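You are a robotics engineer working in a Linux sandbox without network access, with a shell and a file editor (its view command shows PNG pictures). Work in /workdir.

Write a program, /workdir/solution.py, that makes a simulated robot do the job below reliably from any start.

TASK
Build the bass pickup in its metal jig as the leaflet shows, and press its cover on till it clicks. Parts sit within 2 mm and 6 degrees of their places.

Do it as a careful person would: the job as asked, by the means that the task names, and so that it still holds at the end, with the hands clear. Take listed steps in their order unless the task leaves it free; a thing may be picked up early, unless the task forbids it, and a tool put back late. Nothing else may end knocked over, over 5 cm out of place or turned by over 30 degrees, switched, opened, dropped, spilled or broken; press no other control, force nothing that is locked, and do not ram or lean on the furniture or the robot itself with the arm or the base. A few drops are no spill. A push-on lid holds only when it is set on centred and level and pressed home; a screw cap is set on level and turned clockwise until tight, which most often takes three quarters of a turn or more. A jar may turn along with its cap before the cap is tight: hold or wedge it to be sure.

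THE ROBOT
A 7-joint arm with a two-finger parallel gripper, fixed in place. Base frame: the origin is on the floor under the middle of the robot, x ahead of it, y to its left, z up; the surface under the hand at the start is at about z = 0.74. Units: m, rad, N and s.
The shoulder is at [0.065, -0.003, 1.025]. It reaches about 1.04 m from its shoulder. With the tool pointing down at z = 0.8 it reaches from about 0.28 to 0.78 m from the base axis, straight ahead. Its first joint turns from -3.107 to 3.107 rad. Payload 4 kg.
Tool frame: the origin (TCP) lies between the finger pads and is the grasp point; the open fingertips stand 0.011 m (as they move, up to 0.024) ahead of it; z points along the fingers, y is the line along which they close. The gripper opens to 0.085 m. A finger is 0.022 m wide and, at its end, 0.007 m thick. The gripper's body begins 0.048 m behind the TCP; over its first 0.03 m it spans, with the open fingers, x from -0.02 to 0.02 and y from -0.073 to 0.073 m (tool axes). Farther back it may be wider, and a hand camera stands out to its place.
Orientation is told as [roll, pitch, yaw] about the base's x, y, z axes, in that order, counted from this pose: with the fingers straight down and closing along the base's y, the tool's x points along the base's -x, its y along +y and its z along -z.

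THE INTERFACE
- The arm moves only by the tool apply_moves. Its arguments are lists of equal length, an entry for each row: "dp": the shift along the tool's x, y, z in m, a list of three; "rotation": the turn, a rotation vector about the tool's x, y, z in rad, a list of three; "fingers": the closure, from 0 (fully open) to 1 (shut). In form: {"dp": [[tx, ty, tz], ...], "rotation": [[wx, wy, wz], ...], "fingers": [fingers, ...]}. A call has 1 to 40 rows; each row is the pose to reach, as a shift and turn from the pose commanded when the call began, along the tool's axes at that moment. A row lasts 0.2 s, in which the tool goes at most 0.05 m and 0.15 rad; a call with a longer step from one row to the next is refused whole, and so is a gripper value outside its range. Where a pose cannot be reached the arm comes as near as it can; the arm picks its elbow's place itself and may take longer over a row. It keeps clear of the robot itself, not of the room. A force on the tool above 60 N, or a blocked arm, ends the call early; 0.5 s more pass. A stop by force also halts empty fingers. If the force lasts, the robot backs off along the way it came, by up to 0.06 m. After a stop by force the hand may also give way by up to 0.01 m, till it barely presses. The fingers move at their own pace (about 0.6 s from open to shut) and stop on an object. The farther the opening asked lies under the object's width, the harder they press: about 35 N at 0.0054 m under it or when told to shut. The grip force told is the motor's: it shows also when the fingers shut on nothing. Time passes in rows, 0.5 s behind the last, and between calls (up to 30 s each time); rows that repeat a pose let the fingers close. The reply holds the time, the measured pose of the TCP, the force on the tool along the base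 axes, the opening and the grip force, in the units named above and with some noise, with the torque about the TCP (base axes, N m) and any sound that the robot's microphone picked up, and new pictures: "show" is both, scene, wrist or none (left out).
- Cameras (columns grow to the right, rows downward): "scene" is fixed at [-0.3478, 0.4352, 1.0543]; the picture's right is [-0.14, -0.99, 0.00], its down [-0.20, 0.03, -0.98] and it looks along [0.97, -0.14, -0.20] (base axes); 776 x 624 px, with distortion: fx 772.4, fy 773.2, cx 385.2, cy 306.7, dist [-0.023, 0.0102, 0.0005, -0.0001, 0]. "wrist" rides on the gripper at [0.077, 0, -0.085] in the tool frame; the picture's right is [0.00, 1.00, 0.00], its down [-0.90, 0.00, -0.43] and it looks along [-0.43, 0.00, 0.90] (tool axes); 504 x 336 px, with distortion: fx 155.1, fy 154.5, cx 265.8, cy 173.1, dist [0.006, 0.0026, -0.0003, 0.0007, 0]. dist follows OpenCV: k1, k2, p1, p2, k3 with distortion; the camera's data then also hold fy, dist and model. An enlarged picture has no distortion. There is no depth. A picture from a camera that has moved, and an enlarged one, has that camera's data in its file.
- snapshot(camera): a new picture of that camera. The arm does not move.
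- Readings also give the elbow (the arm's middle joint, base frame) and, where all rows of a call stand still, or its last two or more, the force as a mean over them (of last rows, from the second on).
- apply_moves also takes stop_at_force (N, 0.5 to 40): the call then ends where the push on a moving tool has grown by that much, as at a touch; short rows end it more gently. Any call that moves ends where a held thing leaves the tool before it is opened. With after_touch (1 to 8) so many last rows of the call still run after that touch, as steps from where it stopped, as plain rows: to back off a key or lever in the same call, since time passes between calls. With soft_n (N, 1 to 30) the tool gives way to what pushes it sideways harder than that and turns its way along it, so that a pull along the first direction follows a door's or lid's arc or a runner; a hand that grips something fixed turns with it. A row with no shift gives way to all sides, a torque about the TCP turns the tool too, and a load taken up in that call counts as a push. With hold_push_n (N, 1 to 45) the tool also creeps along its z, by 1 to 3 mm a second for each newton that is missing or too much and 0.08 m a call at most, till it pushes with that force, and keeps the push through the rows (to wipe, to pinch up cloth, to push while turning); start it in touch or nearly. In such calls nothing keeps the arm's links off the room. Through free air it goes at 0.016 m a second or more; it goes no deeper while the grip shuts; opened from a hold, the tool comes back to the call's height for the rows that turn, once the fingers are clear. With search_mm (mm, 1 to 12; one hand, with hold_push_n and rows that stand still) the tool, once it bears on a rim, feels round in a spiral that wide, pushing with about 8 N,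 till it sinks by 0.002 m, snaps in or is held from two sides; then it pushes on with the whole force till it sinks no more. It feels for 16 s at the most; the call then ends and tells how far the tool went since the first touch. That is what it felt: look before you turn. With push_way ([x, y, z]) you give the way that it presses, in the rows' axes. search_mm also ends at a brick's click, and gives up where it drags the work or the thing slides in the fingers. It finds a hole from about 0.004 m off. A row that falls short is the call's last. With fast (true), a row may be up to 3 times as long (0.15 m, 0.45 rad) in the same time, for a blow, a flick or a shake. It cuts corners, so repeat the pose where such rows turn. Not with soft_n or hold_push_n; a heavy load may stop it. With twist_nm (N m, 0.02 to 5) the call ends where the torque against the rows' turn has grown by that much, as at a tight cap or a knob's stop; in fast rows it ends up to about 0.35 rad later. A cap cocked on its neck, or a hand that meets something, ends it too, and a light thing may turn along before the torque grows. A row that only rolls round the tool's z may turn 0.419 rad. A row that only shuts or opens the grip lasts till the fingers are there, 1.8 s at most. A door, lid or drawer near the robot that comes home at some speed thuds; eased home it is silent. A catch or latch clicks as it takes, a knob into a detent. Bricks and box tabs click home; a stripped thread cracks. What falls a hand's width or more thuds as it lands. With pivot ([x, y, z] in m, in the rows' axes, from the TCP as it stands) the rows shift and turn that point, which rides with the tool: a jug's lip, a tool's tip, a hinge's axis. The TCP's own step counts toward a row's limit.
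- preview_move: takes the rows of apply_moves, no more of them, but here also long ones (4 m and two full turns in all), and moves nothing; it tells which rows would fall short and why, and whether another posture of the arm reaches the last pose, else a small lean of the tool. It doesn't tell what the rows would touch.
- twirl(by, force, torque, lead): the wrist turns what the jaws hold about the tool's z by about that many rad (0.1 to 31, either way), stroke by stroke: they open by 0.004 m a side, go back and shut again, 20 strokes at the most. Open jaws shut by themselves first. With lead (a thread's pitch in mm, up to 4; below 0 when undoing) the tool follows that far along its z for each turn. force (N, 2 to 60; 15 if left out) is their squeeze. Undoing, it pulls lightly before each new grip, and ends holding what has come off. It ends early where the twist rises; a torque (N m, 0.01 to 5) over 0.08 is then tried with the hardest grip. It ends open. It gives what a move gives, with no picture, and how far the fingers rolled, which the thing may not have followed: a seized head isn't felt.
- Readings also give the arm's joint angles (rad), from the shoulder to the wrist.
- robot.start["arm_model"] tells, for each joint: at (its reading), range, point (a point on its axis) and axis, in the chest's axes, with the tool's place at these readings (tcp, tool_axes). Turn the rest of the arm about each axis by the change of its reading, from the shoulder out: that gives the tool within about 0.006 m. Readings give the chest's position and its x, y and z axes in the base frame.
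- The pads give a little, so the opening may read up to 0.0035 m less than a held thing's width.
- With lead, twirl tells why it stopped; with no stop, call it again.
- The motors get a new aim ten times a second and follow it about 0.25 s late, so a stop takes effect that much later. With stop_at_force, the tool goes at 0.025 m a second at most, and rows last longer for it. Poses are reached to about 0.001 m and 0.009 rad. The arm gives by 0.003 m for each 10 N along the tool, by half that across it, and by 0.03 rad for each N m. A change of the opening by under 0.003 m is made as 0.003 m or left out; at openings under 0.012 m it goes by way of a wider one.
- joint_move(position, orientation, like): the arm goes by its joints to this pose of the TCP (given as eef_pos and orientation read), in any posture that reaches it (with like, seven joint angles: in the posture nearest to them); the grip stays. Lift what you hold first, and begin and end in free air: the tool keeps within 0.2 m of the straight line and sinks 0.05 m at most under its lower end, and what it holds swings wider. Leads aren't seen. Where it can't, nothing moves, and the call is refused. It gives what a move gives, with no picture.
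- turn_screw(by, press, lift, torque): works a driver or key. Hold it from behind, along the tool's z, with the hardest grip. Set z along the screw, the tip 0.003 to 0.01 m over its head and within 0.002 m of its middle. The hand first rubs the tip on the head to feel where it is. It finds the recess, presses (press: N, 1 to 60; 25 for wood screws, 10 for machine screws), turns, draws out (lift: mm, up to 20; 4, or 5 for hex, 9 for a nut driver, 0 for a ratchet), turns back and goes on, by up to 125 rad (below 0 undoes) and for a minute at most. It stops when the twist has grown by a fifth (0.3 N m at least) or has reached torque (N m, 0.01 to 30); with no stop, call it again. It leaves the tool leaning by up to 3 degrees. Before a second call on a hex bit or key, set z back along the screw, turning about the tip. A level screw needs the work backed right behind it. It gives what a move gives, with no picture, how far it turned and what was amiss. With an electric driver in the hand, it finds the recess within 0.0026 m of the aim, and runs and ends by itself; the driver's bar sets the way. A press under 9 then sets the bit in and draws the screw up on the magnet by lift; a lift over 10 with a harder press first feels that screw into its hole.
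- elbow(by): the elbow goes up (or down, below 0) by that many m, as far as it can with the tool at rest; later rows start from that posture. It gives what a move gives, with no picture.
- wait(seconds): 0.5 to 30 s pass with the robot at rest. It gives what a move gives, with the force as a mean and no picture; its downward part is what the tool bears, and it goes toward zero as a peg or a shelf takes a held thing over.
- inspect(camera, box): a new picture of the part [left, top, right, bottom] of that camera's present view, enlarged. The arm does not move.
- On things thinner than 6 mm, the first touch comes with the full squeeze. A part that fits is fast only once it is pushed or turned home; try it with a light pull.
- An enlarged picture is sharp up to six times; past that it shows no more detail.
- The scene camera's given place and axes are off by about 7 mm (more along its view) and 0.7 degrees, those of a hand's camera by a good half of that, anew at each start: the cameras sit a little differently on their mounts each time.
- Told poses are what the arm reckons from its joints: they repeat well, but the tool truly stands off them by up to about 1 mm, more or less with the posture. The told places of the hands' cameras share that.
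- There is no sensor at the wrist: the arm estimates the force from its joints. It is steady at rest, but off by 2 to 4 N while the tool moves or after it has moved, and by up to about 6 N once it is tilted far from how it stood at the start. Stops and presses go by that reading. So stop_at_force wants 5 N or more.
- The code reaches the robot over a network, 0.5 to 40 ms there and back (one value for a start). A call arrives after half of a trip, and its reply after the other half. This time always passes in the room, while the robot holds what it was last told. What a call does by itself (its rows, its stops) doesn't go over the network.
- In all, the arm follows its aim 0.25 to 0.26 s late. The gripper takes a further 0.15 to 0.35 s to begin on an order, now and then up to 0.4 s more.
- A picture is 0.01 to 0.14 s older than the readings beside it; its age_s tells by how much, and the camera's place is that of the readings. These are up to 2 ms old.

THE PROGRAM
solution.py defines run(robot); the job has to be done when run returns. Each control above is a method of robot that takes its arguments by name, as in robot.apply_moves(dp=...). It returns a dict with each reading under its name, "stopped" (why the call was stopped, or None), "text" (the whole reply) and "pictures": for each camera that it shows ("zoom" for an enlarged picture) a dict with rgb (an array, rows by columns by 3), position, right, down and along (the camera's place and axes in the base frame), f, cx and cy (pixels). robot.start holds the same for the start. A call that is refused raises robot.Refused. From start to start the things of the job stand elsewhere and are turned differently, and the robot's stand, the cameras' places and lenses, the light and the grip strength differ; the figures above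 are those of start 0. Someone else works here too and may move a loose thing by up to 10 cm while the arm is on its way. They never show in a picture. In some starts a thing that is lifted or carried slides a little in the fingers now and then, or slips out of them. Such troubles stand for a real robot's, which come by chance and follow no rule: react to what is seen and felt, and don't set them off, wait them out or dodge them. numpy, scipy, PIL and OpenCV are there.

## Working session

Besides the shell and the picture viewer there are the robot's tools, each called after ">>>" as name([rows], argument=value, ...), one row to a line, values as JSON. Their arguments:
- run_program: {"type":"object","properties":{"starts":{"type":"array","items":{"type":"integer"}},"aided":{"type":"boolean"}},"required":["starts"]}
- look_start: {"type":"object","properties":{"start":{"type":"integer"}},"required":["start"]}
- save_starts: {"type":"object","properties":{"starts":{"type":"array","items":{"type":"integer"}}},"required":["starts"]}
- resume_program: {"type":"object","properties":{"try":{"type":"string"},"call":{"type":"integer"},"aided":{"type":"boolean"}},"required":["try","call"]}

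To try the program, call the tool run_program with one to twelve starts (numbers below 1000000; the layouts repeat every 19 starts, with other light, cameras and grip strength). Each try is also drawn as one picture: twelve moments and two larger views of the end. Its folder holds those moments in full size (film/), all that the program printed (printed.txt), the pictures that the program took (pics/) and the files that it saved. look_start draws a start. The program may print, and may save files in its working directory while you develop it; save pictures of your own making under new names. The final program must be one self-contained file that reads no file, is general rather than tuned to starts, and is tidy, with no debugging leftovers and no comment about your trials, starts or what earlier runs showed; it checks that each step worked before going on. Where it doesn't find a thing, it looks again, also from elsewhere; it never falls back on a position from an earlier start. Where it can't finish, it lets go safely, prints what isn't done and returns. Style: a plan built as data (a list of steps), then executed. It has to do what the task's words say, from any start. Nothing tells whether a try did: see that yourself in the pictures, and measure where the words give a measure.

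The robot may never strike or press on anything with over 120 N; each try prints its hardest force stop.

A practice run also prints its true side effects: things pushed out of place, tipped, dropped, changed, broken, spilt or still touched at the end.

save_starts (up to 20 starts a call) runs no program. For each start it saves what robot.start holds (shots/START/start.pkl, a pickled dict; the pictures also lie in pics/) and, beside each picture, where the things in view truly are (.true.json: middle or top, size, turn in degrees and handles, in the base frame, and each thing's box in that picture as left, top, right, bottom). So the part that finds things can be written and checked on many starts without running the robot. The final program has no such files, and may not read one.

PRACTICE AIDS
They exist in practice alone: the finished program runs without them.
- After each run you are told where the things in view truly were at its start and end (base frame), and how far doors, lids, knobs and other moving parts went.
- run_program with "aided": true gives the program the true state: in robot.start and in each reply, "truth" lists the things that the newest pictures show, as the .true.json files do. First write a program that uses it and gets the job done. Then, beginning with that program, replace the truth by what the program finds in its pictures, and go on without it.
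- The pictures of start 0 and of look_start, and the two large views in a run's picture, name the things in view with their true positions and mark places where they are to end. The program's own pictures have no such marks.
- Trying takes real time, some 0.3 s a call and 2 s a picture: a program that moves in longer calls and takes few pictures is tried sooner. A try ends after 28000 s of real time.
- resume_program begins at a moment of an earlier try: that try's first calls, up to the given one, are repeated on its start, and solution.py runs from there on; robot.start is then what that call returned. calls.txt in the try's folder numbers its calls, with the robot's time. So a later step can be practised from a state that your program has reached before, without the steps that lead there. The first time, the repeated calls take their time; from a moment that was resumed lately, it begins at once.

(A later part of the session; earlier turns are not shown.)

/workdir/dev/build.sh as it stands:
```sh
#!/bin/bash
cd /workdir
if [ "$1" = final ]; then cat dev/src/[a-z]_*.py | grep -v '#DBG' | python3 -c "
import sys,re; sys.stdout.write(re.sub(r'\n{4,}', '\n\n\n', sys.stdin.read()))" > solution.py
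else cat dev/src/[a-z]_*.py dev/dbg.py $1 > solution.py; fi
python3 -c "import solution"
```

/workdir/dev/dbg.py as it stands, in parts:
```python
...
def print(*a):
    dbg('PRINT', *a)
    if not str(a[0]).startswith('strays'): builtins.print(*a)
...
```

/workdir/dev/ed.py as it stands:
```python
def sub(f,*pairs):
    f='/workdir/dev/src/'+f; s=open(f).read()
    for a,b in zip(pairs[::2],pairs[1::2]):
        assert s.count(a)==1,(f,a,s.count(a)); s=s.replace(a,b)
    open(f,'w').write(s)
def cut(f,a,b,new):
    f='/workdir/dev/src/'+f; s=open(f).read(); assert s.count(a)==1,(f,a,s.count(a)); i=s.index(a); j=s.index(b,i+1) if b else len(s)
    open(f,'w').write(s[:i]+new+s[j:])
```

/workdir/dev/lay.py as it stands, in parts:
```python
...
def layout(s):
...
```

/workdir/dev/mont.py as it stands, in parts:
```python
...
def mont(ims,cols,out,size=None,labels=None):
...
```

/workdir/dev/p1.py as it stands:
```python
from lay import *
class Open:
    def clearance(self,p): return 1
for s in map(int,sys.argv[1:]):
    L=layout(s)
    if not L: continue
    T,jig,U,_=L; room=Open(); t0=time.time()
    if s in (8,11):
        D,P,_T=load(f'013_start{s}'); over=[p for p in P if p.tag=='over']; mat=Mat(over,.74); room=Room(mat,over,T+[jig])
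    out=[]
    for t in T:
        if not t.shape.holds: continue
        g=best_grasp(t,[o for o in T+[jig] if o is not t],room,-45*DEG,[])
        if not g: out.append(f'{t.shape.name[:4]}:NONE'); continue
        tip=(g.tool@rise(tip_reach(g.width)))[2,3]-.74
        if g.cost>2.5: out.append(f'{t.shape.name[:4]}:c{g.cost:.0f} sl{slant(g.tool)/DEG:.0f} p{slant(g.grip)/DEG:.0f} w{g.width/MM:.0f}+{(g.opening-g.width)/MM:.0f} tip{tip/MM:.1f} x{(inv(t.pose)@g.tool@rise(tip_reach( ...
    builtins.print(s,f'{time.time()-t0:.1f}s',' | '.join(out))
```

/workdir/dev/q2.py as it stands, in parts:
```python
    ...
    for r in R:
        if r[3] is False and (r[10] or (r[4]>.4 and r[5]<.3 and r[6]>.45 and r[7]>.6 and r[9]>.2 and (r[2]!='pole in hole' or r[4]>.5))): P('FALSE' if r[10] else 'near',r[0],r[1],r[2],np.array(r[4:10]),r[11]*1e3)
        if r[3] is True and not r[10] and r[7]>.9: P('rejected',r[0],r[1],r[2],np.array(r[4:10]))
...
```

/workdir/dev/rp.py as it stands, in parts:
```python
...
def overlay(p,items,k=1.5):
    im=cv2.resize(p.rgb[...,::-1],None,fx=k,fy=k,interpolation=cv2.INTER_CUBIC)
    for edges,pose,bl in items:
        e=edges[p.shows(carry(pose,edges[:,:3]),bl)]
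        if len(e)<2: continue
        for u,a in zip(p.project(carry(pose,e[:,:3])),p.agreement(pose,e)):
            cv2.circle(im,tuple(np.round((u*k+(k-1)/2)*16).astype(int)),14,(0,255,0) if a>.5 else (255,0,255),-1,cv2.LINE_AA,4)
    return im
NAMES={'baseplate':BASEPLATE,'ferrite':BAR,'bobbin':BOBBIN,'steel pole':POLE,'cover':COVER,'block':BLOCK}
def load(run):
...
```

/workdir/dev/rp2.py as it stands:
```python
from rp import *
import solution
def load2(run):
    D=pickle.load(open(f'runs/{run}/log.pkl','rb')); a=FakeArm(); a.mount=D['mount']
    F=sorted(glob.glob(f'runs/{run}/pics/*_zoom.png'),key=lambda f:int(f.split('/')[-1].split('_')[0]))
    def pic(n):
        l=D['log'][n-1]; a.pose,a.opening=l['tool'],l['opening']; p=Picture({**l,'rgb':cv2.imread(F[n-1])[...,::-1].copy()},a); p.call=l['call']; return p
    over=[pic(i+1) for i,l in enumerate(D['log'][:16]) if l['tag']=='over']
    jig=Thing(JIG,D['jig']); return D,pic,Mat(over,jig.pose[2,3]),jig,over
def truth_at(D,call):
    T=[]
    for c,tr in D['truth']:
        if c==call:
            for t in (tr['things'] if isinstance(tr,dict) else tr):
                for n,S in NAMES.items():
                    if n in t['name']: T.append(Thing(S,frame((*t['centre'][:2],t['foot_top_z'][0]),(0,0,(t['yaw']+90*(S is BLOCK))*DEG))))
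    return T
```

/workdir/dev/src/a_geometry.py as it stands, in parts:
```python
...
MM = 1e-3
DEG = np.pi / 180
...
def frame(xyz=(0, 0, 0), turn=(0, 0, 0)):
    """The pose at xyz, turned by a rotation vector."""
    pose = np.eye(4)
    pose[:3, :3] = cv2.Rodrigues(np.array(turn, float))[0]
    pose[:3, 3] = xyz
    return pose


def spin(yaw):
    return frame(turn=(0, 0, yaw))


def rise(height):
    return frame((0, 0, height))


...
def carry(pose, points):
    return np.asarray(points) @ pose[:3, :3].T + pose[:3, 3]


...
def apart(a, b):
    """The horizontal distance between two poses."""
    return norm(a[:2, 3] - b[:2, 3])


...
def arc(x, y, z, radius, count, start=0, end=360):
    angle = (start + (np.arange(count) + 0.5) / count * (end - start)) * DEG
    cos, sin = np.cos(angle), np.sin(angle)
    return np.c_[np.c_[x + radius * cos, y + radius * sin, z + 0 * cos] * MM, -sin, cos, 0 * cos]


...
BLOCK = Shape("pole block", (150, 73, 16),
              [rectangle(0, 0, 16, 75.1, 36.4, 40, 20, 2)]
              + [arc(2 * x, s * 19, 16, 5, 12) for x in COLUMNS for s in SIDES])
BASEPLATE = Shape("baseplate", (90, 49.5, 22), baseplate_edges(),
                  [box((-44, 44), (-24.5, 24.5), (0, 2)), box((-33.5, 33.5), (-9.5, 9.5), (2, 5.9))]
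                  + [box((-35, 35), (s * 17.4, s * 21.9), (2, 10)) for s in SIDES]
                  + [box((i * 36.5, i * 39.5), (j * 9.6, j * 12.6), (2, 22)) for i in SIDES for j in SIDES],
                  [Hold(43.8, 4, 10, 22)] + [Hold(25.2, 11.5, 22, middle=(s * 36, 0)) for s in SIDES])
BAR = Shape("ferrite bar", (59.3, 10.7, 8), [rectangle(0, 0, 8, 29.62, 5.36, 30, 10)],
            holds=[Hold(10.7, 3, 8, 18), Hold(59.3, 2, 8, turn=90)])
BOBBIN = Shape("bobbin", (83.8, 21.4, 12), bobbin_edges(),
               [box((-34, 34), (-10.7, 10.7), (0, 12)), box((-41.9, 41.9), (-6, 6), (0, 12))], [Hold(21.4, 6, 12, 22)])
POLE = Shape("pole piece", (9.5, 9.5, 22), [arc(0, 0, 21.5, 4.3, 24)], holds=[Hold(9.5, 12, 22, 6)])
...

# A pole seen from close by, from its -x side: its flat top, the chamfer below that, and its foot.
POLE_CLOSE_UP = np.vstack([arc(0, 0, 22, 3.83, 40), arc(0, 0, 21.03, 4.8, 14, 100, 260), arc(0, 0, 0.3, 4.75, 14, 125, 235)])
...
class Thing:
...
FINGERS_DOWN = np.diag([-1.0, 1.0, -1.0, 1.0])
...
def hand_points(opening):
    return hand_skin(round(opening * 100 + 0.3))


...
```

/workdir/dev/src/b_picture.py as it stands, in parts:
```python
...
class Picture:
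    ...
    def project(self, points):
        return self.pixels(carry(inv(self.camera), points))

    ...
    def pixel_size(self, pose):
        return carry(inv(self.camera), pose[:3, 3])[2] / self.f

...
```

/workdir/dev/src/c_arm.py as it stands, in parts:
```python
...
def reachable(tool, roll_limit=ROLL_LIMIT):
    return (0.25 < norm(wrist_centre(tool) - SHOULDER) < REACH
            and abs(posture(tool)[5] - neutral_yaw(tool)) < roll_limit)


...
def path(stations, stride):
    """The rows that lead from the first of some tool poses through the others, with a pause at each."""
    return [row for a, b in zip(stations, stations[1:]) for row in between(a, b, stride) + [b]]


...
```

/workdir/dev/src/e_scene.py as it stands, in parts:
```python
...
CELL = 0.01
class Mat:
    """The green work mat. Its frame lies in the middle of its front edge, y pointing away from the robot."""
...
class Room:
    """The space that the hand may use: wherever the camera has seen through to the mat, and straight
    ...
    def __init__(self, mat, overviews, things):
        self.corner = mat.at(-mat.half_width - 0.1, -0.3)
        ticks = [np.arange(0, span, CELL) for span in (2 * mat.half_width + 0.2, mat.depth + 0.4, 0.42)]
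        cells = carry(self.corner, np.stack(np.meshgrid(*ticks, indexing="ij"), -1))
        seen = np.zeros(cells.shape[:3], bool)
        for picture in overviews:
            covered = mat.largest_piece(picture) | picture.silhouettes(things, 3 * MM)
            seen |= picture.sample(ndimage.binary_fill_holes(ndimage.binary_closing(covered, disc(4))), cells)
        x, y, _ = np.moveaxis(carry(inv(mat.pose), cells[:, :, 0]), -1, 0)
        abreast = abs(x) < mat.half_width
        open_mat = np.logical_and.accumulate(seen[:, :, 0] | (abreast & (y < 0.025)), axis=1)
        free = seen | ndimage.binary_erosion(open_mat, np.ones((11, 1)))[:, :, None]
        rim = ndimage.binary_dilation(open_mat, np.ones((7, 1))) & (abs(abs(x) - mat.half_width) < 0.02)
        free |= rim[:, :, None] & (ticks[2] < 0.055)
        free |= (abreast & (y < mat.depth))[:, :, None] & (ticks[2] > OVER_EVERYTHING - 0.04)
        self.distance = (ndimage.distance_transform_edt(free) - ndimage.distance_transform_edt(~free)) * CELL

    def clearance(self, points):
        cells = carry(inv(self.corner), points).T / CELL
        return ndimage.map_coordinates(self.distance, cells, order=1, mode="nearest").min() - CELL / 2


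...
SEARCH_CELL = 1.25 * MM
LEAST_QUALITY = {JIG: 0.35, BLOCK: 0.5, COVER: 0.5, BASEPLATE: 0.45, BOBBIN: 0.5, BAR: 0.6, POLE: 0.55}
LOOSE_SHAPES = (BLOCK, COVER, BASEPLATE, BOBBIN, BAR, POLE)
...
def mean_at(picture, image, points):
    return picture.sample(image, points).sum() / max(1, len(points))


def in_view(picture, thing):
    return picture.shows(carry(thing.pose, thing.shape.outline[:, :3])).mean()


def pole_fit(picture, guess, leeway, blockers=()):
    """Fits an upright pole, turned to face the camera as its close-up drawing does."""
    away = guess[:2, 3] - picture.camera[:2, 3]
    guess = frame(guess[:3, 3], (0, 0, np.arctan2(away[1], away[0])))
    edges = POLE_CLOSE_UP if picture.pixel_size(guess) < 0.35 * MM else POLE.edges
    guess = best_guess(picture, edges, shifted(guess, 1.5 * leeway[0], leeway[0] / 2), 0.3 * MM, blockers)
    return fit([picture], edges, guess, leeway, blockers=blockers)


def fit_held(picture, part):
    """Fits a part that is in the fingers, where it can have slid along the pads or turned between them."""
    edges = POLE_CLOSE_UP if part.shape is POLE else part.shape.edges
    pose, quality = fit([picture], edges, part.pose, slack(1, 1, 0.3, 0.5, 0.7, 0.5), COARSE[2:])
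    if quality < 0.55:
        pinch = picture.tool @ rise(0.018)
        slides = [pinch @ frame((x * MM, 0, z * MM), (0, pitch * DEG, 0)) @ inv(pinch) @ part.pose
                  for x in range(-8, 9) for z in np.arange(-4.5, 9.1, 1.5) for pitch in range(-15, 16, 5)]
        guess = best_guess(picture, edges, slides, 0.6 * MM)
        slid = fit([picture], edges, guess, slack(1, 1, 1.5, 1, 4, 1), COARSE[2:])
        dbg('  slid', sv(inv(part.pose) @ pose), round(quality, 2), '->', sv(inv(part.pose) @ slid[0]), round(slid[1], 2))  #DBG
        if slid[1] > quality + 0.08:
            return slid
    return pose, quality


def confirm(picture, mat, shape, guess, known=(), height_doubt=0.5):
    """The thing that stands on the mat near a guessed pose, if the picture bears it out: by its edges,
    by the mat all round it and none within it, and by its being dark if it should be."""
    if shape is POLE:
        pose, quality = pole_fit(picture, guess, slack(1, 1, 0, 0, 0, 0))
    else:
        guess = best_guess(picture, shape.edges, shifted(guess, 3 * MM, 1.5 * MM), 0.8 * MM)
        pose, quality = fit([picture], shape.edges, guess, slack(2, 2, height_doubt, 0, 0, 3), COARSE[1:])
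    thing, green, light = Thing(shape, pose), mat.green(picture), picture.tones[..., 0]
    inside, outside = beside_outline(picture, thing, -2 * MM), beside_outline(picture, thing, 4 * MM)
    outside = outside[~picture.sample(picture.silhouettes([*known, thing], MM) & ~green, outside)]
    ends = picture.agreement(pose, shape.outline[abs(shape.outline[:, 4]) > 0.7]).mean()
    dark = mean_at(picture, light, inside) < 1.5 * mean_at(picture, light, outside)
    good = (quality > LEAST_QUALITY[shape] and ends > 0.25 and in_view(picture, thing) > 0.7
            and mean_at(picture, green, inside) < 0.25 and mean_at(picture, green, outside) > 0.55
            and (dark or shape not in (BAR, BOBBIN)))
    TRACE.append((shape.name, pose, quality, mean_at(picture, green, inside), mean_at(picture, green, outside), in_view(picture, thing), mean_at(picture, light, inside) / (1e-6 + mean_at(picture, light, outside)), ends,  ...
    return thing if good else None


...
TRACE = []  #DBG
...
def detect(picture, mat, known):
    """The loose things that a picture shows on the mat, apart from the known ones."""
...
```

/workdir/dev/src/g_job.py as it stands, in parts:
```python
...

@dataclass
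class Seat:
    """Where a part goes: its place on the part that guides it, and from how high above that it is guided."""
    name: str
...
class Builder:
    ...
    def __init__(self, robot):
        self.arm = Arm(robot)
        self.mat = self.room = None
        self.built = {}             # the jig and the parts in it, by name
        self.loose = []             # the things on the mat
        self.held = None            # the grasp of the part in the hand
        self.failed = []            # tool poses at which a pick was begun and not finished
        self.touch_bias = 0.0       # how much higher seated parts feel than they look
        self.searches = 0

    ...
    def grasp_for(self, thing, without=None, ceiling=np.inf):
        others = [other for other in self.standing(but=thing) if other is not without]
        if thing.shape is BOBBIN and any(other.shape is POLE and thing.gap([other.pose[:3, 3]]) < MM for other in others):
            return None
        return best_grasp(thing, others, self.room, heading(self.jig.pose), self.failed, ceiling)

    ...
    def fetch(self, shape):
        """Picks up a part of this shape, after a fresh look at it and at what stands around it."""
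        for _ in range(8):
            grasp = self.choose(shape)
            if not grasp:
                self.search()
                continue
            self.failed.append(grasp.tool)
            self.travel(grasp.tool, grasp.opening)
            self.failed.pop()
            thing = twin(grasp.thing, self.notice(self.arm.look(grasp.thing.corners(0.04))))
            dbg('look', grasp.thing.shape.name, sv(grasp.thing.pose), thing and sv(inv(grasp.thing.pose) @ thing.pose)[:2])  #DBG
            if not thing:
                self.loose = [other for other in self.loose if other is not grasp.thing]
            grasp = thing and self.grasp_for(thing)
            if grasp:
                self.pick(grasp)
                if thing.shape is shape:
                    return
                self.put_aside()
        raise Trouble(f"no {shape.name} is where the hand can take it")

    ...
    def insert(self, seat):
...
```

```bash
cd /workdir && python3 - <<'E'
import sys; sys.path.insert(0,'dev')
from ed import *
sub('e_scene.py','''    edges = POLE_CLOSE_UP if picture.pixel_size(guess) < 0.35 * MM else POLE.edges
''','''    edges = POLE_CLOSE_UP if picture.pixel_size(guess) < 0.55 * MM else POLE.edges
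''','mean_at(picture, green, outside) > 0.55\n','mean_at(picture, green, outside) > (0.55 if shape is BAR else 0.35)\n',
'BAR: 0.6, POLE: 0.55}','BAR: 0.66, POLE: 0.5}')
E
dev/build.sh; sed -i 's/if c==call:/if c==call+1 or (c==call+0 and not T):/' dev/rp2.py; python3 - <<'E'
s=open('/workdir/dev/rp2.py').read()
s=s[:s.index('def truth_at')]+'''def truth_at(D,call):
    tr=next((tr for c,tr in D['truth'] if c>call),[]); T=[]
    for t in (tr['things'] if isinstance(tr,dict) else tr):
        for n,S in NAMES.items():
            if n in t['name']: T.append(Thing(S,frame((*t['centre'][:2],t['foot_top_z'][0]),(0,0,(t['yaw']+90*(S is BLOCK))*DEG))))
    return T
'''
open('/workdir/dev/rp2.py','w').write(s)
import pickle
D=pickle.load(open('/workdir/runs/014_start10/log.pkl','rb')); print(len(D['truth']),[(c,len(t)) for c,t in D['truth'][:30]])
E
```

```text
293 [(0, 14), (1, 14), (3, 16), (5, 15), (7, 14), (12, 16), (14, 15), (22, 14), (24, 16), (26, 16), (28, 16), (30, 16), (32, 16), (34, 16), (36, 16), (38, 16), (40, 16), (42, 16), (43, 16), (44, 16), (45, 16), (46, 16), (47, 16), (49, 16), (51, 16), (53, 16), (55, 16), (56, 16), (57, 16), (58, 16)]
```

```bash
cd /workdir && OMP_NUM_THREADS=1 python3 dev/q2.py 014_start4 014_start9 014_start10 | cut -c1-150 | head -40
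```

```text
baseplate 12 q,in,out,view,light,ends  min [0.32 0.   0.46 0.77 1.08 0.13] p10 [0.4  0.   0.61 1.   1.11 0.24] max [0.   1.61]
bobbin 20 q,in,out,view,light,ends  min [0.59 0.   1.   0.75 0.85 0.48] p10 [0.67 0.   1.   0.89 0.88 0.71] max [0.   1.13]
cover 14 q,in,out,view,light,ends  min [0.67 0.   1.   0.78 1.63 0.48] p10 [0.7  0.   1.   0.8  1.67 0.68] max [0.   1.91]
ferrite bar 13 q,in,out,view,light,ends  min [0.82 0.   1.   0.75 0.98 0.45] p10 [0.85 0.   1.   0.82 1.04 0.57] max [0.   1.26]
pole block 6 q,in,out,view,light,ends  min [0.81 0.   1.   1.   1.58 0.89] p10 [0.81 0.   1.   1.   1.58 0.89] max [0.  1.6]
pole in hole 2 q,in,out,view,light,ends  min [0.52 0.   1.   1.   1.33 1.  ] p10 [0.56 0.   1.   1.   1.4  1.  ] max [0.   1.95]
pole piece 98 q,in,out,view,light,ends  min [0.49 0.   0.   0.92 1.09 0.11] p10 [0.59 0.   1.   1.   1.32 0.4 ] max [0.  1.9]
near 014_start4 5 ferrite bar [0.51 0.   0.5  1.   1.27 0.48] [446.49 209.23]
near 014_start4 7 ferrite bar [0.48 0.   0.5  1.   1.28 0.47] [447.73 207.81]
near 014_start4 13 ferrite bar [0.54 0.   0.5  1.   1.26 0.49] [555.15 294.53]
near 014_start4 13 ferrite bar [0.51 0.   0.5  1.   1.23 0.49] [543.35 306.43]
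near 014_start4 13 ferrite bar [0.55 0.   0.88 0.75 1.55 0.44] [555.11 260.3 ]
near 014_start4 13 ferrite bar [0.43 0.   0.58 0.75 1.22 0.44] [509.07 306.65]
rejected 014_start4 14 baseplate [0.55 0.   0.59 1.   1.44 0.13]
near 014_start4 15 ferrite bar [0.53 0.   0.5  1.   1.26 0.49] [555.16 294.36]
near 014_start4 15 ferrite bar [0.49 0.   0.5  1.   1.23 0.32] [543.44 306.15]
near 014_start4 15 ferrite bar [0.56 0.   0.83 0.75 1.52 0.49] [555.08 260.14]
rejected 014_start4 25 pole piece [0.57 0.   1.   1.   1.15 0.11]
near 014_start4 36 pole piece [0.41 0.   0.75 0.83 0.98 0.41] [413.76 239.3 ]
rejected 014_start9 10 baseplate [0.39 0.   1.   1.   1.14 0.73]
rejected 014_start9 10 baseplate [0.32 0.   1.   1.   1.08 0.19]
near 014_start9 10 ferrite bar [0.43 0.   0.5  1.   0.78 0.22] [295.73 446.83]
rejected 014_start9 10 pole piece [0.82 0.   0.   1.   1.73 0.92]
rejected 014_start9 11 pole piece [0.82 0.   0.   1.   1.71 0.94]
near 014_start9 13 ferrite bar [0.54 0.   0.46 1.   1.28 0.49] [519.05 402.44]
near 014_start9 13 ferrite bar [0.55 0.   0.46 1.   1.25 0.48] [507.25 414.2 ]
near 014_start9 15 ferrite bar [0.55 0.   0.5  1.   1.29 0.49] [518.79 402.44]
near 014_start9 15 ferrite bar [0.55 0.   0.5  1.   1.28 0.48] [508.46 412.68]
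near 014_start9 49 ferrite bar [0.56 0.   0.84 0.72 1.4  0.44] [505.63 416.79]
rejected 014_start9 63 pole piece [0.49 0.   1.   1.   1.64 0.48]
near 014_start10 15 ferrite bar [0.55 0.   0.5  1.   1.29 0.49] [554.71 437.15]
near 014_start10 48 ferrite bar [0.51 0.   1.   0.61 1.39 0.34] [557.09 399.29]
near 014_start10 66 ferrite bar [0.58 0.   0.58 0.8  1.26 0.49] [456.07 336.42]
near 014_start10 66 ferrite bar [0.5  0.   0.5  1.   1.23 0.52] [490.37 336.45]
miss 014_start4 14 baseplate 0.89 [319. 562.]
miss 014_start4 25 pole piece 0.39 [392. 519.]
miss 014_start9 10 baseplate 0.86 [268. 448.]
miss 014_start9 10 pole piece 0.69 [441. 557.]
miss 014_start9 11 pole piece 0.69 [441. 557.]
miss 014_start9 13 pole piece 0.87 [441. 557.]
```

```bash
cd /workdir && cat > dev/q3.py <<'E'
from rp2 import *
ims=[]
for a in sys.argv[1:]:
    run,ns=a.split(':'); D,pic,mat,jig,over=load2(run)
    for n in ns.split(','):
        p=pic(int(n)); TRACE.clear(); detect(p,mat,[jig]); T=truth_at(D,p.call)
        for t in TRACE:
            S=[o.shape for o in T if o.shape.name==t[0] and apart(o.pose,t[1])<.003 and o.shape in (POLE,BASEPLATE)]
            if not S or t[5]<.9 or t[2]>.66: continue
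            S=S[0]; E=POLE_CLOSE_UP if S is POLE and p.pixel_size(t[1])<.55*MM else S.edges
            k=5 if S is POLE else 2.5; im=overlay(p,[(E,t[1],())],k); c=(p.project(carry(t[1],[0,0,.012]))*k).astype(int); im=np.pad(im,((200,200),(200,200),(0,0)))[c[1]+30:c[1]+370,c[0]+30:c[0]+370].copy()
            cv2.putText(im,f'{run[4:]} {n} q{t[2]:.2f} px{p.pixel_size(t[1])/MM:.2f}',(4,16),0,.5,(0,255,255)); ims.append(im)
mont(ims[:15],5,'v/a.png')
E
python3 dev/q3.py 014_start4:25,14,63,80 014_start9:10,63,79,40,11 014_start10:62,74,52
```

```text
(no output)
```

View /workdir/v/a.png

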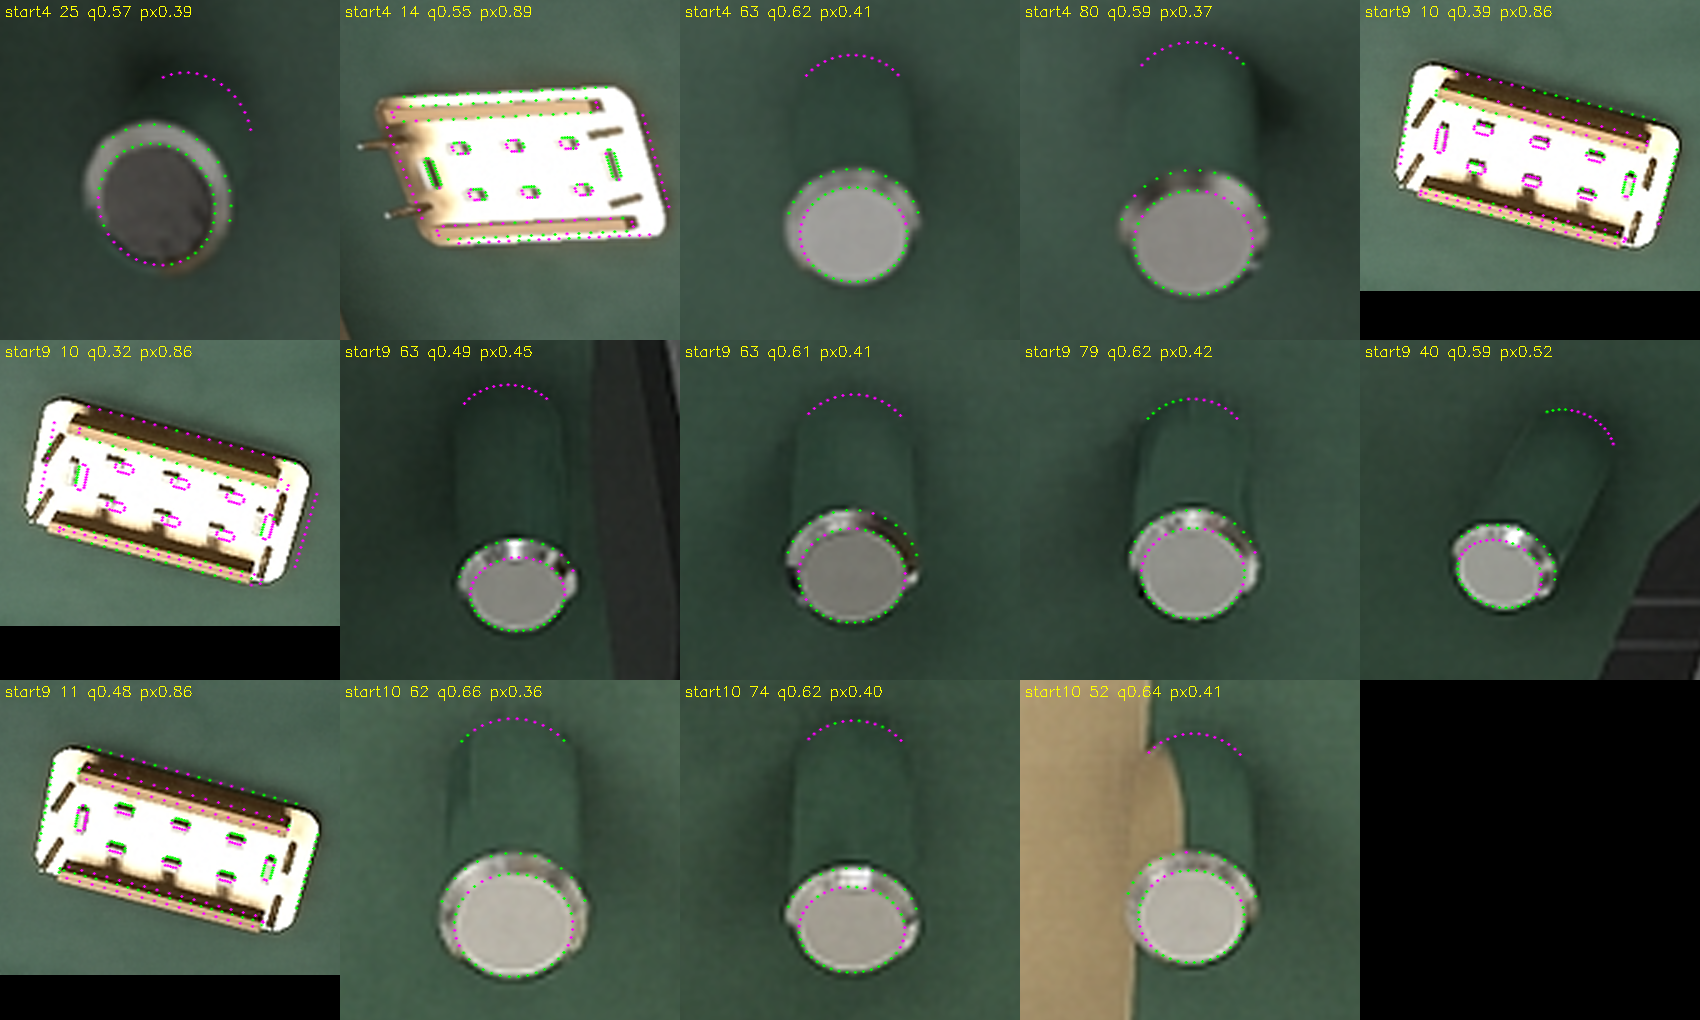

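```bash
cd /workdir && python3 - <<'E'
import sys; sys.path.insert(0,'dev')
from ed import *
cut('a_geometry.py','# A pole seen from close by','\n\n@dataclass','''# A pole seen from close by, from its -x side. Over the mat it mirrors the green, and only its top stands out.
POLE_TOP = np.vstack([arc(0, 0, 21.03, 4.8, 24, 90, 270), arc(0, 0, 22, 3.83, 14, -55, 55)])
POLE_IN_HAND = np.vstack([arc(0, 0, 22, 3.83, 40), arc(0, 0, 21.03, 4.8, 14, 100, 260), arc(0, 0, 0.3, 4.75, 14, 125, 235)])
''')
sub('e_scene.py','edges = POLE_CLOSE_UP if picture','edges = POLE_TOP if picture','edges = POLE_CLOSE_UP if part','edges = POLE_IN_HAND if part',
'''    dark = mean_at(picture, light, inside) < 1.5 * mean_at(picture, light, outside)
    good = (quality > LEAST_QUALITY[shape] and ends > 0.25 and in_view(picture, thing) > 0.7
            and mean_at(picture, green, inside) < 0.25 and mean_at(picture, green, outside) > (0.55 if shape is BAR else 0.35)
            and (dark or shape not in (BAR, BOBBIN)))
''','''    good = (quality > LEAST_QUALITY[shape] and in_view(picture, thing) > 0.7
            and mean_at(picture, green, inside) < 0.25 and mean_at(picture, green, outside) > 0.35)
    if shape in (BAR, BOBBIN):
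        good = good and ends > 0.25 and mean_at(picture, light, inside) < 1.5 * mean_at(picture, light, outside)
    if shape is BAR:
        good = good and mean_at(picture, green, outside) > 0.6
''','BASEPLATE: 0.45','BASEPLATE: 0.38','POLE: 0.5}','POLE: 0.55}')
sub('g_job.py','''            self.failed.pop()
            thing =''','''            thing =''','''                self.loose = [other for other in self.loose if other is not grasp.thing]
            grasp = thing and self.grasp_for(thing)
''','''                self.loose = [other for other in self.loose if other is not grasp.thing]
                continue
            self.failed.pop()
            grasp = self.grasp_for(thing)
''','# tool poses at which a pick was begun and not finished','# tool poses from which a part could not be seen or taken')
E
dev/build.sh; sed -i "s/r\[4\]>.4 and r\[5\]<.3/r[4]>LEAST_QUALITY.get(NM.get(r[2]),.5)-.06 and r[5]<.3/; s/^def job/NM={s.name:s for s in LOOSE_SHAPES}\ndef job/" dev/q2.py;  OMP_NUM_THREADS=1 python3 dev/q2.py 014_start4 014_start9 014_start10 | cut -c1-150 | grep -v "^cover\|^bobbin\|^ferrite\|^pole block" | head -20
cat > dev/p3.py <<'E'
from lay import *
T,jig,U,other=layout(8); D,P,_T=load(f'013_start8'); over=[p for p in P if p.tag=='over']; mat=Mat(over,.74); room=Room(mat,over,T+[jig])
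t=min((t for t in T if t.shape is POLE),key=lambda t:carry(inv(U),t.pose[:3,3])[0]); R=[]
builtins.print(carry(inv(mat.pose),t.pose[:3,3]),mat.half_width*1e3)
for yaw in range(0,360,15):
  for pitch in (-48,-40,-32,32,40,48):
    tool=frame(t.pose[:3,3],(0,0,-45*DEG))@spin(yaw*DEG)@rise(.012)@frame(turn=(0,pitch*DEG,0))@rise(.0245)@FINGERS_DOWN; H=hand_points(.0155); hand=carry(tool,H)
    c=[(room.clearance(hand+[0,0,h]),h) for h in (0,.026,.052)]; m=min(c); i=min(range(0,len(hand),3),key=lambda i:room.clearance(hand[i:i+1]+[0,0,m[1]])) if m[0]>-.012 else 0
    R.append((round(m[0]*1e3,1),m[1],yaw,pitch,reachable(tool,2.75),(H[i]*1e3).round(),(carry(inv(mat.pose),hand[i]+[0,0,m[1]])*1e3).round()))
for r in sorted(R,key=lambda r:-r[0])[:6]: builtins.print(r)
E
python3 dev/p3.py
```

```text
baseplate 11 q,in,out,view,light,ends  min [0.39 0.   0.46 0.77 1.11 0.13] p10 [0.48 0.   0.59 1.   1.14 0.73] max [0.   1.61]
pole in hole 2 q,in,out,view,light,ends  min [0.72 0.   1.   1.   1.33 1.  ] p10 [0.74 0.   1.   1.   1.4  1.  ] max [0.   1.95]
pole piece 98 q,in,out,view,light,ends  min [0.61 0.   0.   0.92 1.09 0.24] p10 [0.69 0.   1.   1.   1.32 0.41] max [0.  1.9]
rejected 014_start9 10 pole piece [0.82 0.   0.   1.   1.73 0.92]
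rejected 014_start9 11 pole piece [0.82 0.   0.   1.   1.71 0.94]
near 014_start10 38 pole in hole [0.66 0.   1.   1.   0.62 1.  ] [322.76 663.83]
miss 014_start9 10 pole piece 0.69 [441. 557.]
miss 014_start9 11 pole piece 0.69 [441. 557.]
miss 014_start9 13 pole piece 0.87 [441. 557.]
miss 014_start9 14 pole piece 0.87 [441. 557.]
[-0.32  0.05  0.  ] 344.01472106308324
(np.float64(0.7), 0, 15, 48, np.True_, array([  7., -66., -14.]), array([-282.,  -12.,   42.]))
(np.float64(0.7), 0, 195, -48, np.True_, array([-20.,  66., -14.]), array([-291.,  -14.,   52.]))
(np.float64(-6.0), 0, 195, -40, np.True_, array([-20.,  66., -14.]), array([-296.,  -16.,   54.]))
(np.float64(-9.2), 0, 195, -32, np.True_, array([-20.,  66., -14.]), array([-302.,  -17.,   55.]))
(np.float64(-10.2), 0.052, 15, 40, np.True_, array([ 20.,  66., -14.]), array([-330.,  111.,  106.]))
(np.float64(-11.2), 0.026, 30, 48, np.True_, array([ 20.,  66., -14.]), array([-342.,  109.,   78.]))
```

```bash
cd /workdir && python3 - <<'E'
import sys; sys.path.insert(0,'dev')
from ed import *
sub('e_scene.py','''        free = seen | ndimage.binary_erosion(open_mat, np.ones((11, 1)))[:, :, None]
''','''        from_side = ndimage.distance_transform_edt(open_mat, sampling=(CELL, 1.0))
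        free = seen | (from_side[:, :, None] > np.minimum(0.055, 5 * ticks[2] ** 2))     # things overhang only higher up
''')
E
dev/build.sh; python3 dev/p3.py | head -4; python3 dev/p1.py 8 11
```

```text
[-0.32  0.05  0.  ] 344.01472106308324
(np.float64(13.3), 0.052, 15, 48, np.True_, array([ 20.,  66., -14.]), array([-325.,  112.,  104.]))
(np.float64(13.3), 0.052, 195, -48, np.True_, array([-20.,  66., -14.]), array([-291.,  -14.,  104.]))
(np.float64(8.6), 0.026, 195, -40, np.True_, array([-20.,  66., -14.]), array([-296.,  -16.,   80.]))
8 4.0s ferr:c5 sl0 p0 w11+12 tip3.0 x18 | bobb:c10 sl4 p4 w21+12 tip6.0 x11 | pole:c15 sl32 p32 w10+12 tip13.8 x-0 | pole:c7 sl8 p8 w10+12 tip12.0 x-0 | bobb:c8 sl8 p8 w21+12 tip6.0 x22
11 2.4s base:c9 sl8 p8 w25+12 tip11.5 x-36 | bobb:c3 sl8 p8 w21+12 tip6.0 x11 | cove:c9 sl24 p24 w49+12 tip10.0 x-12
```

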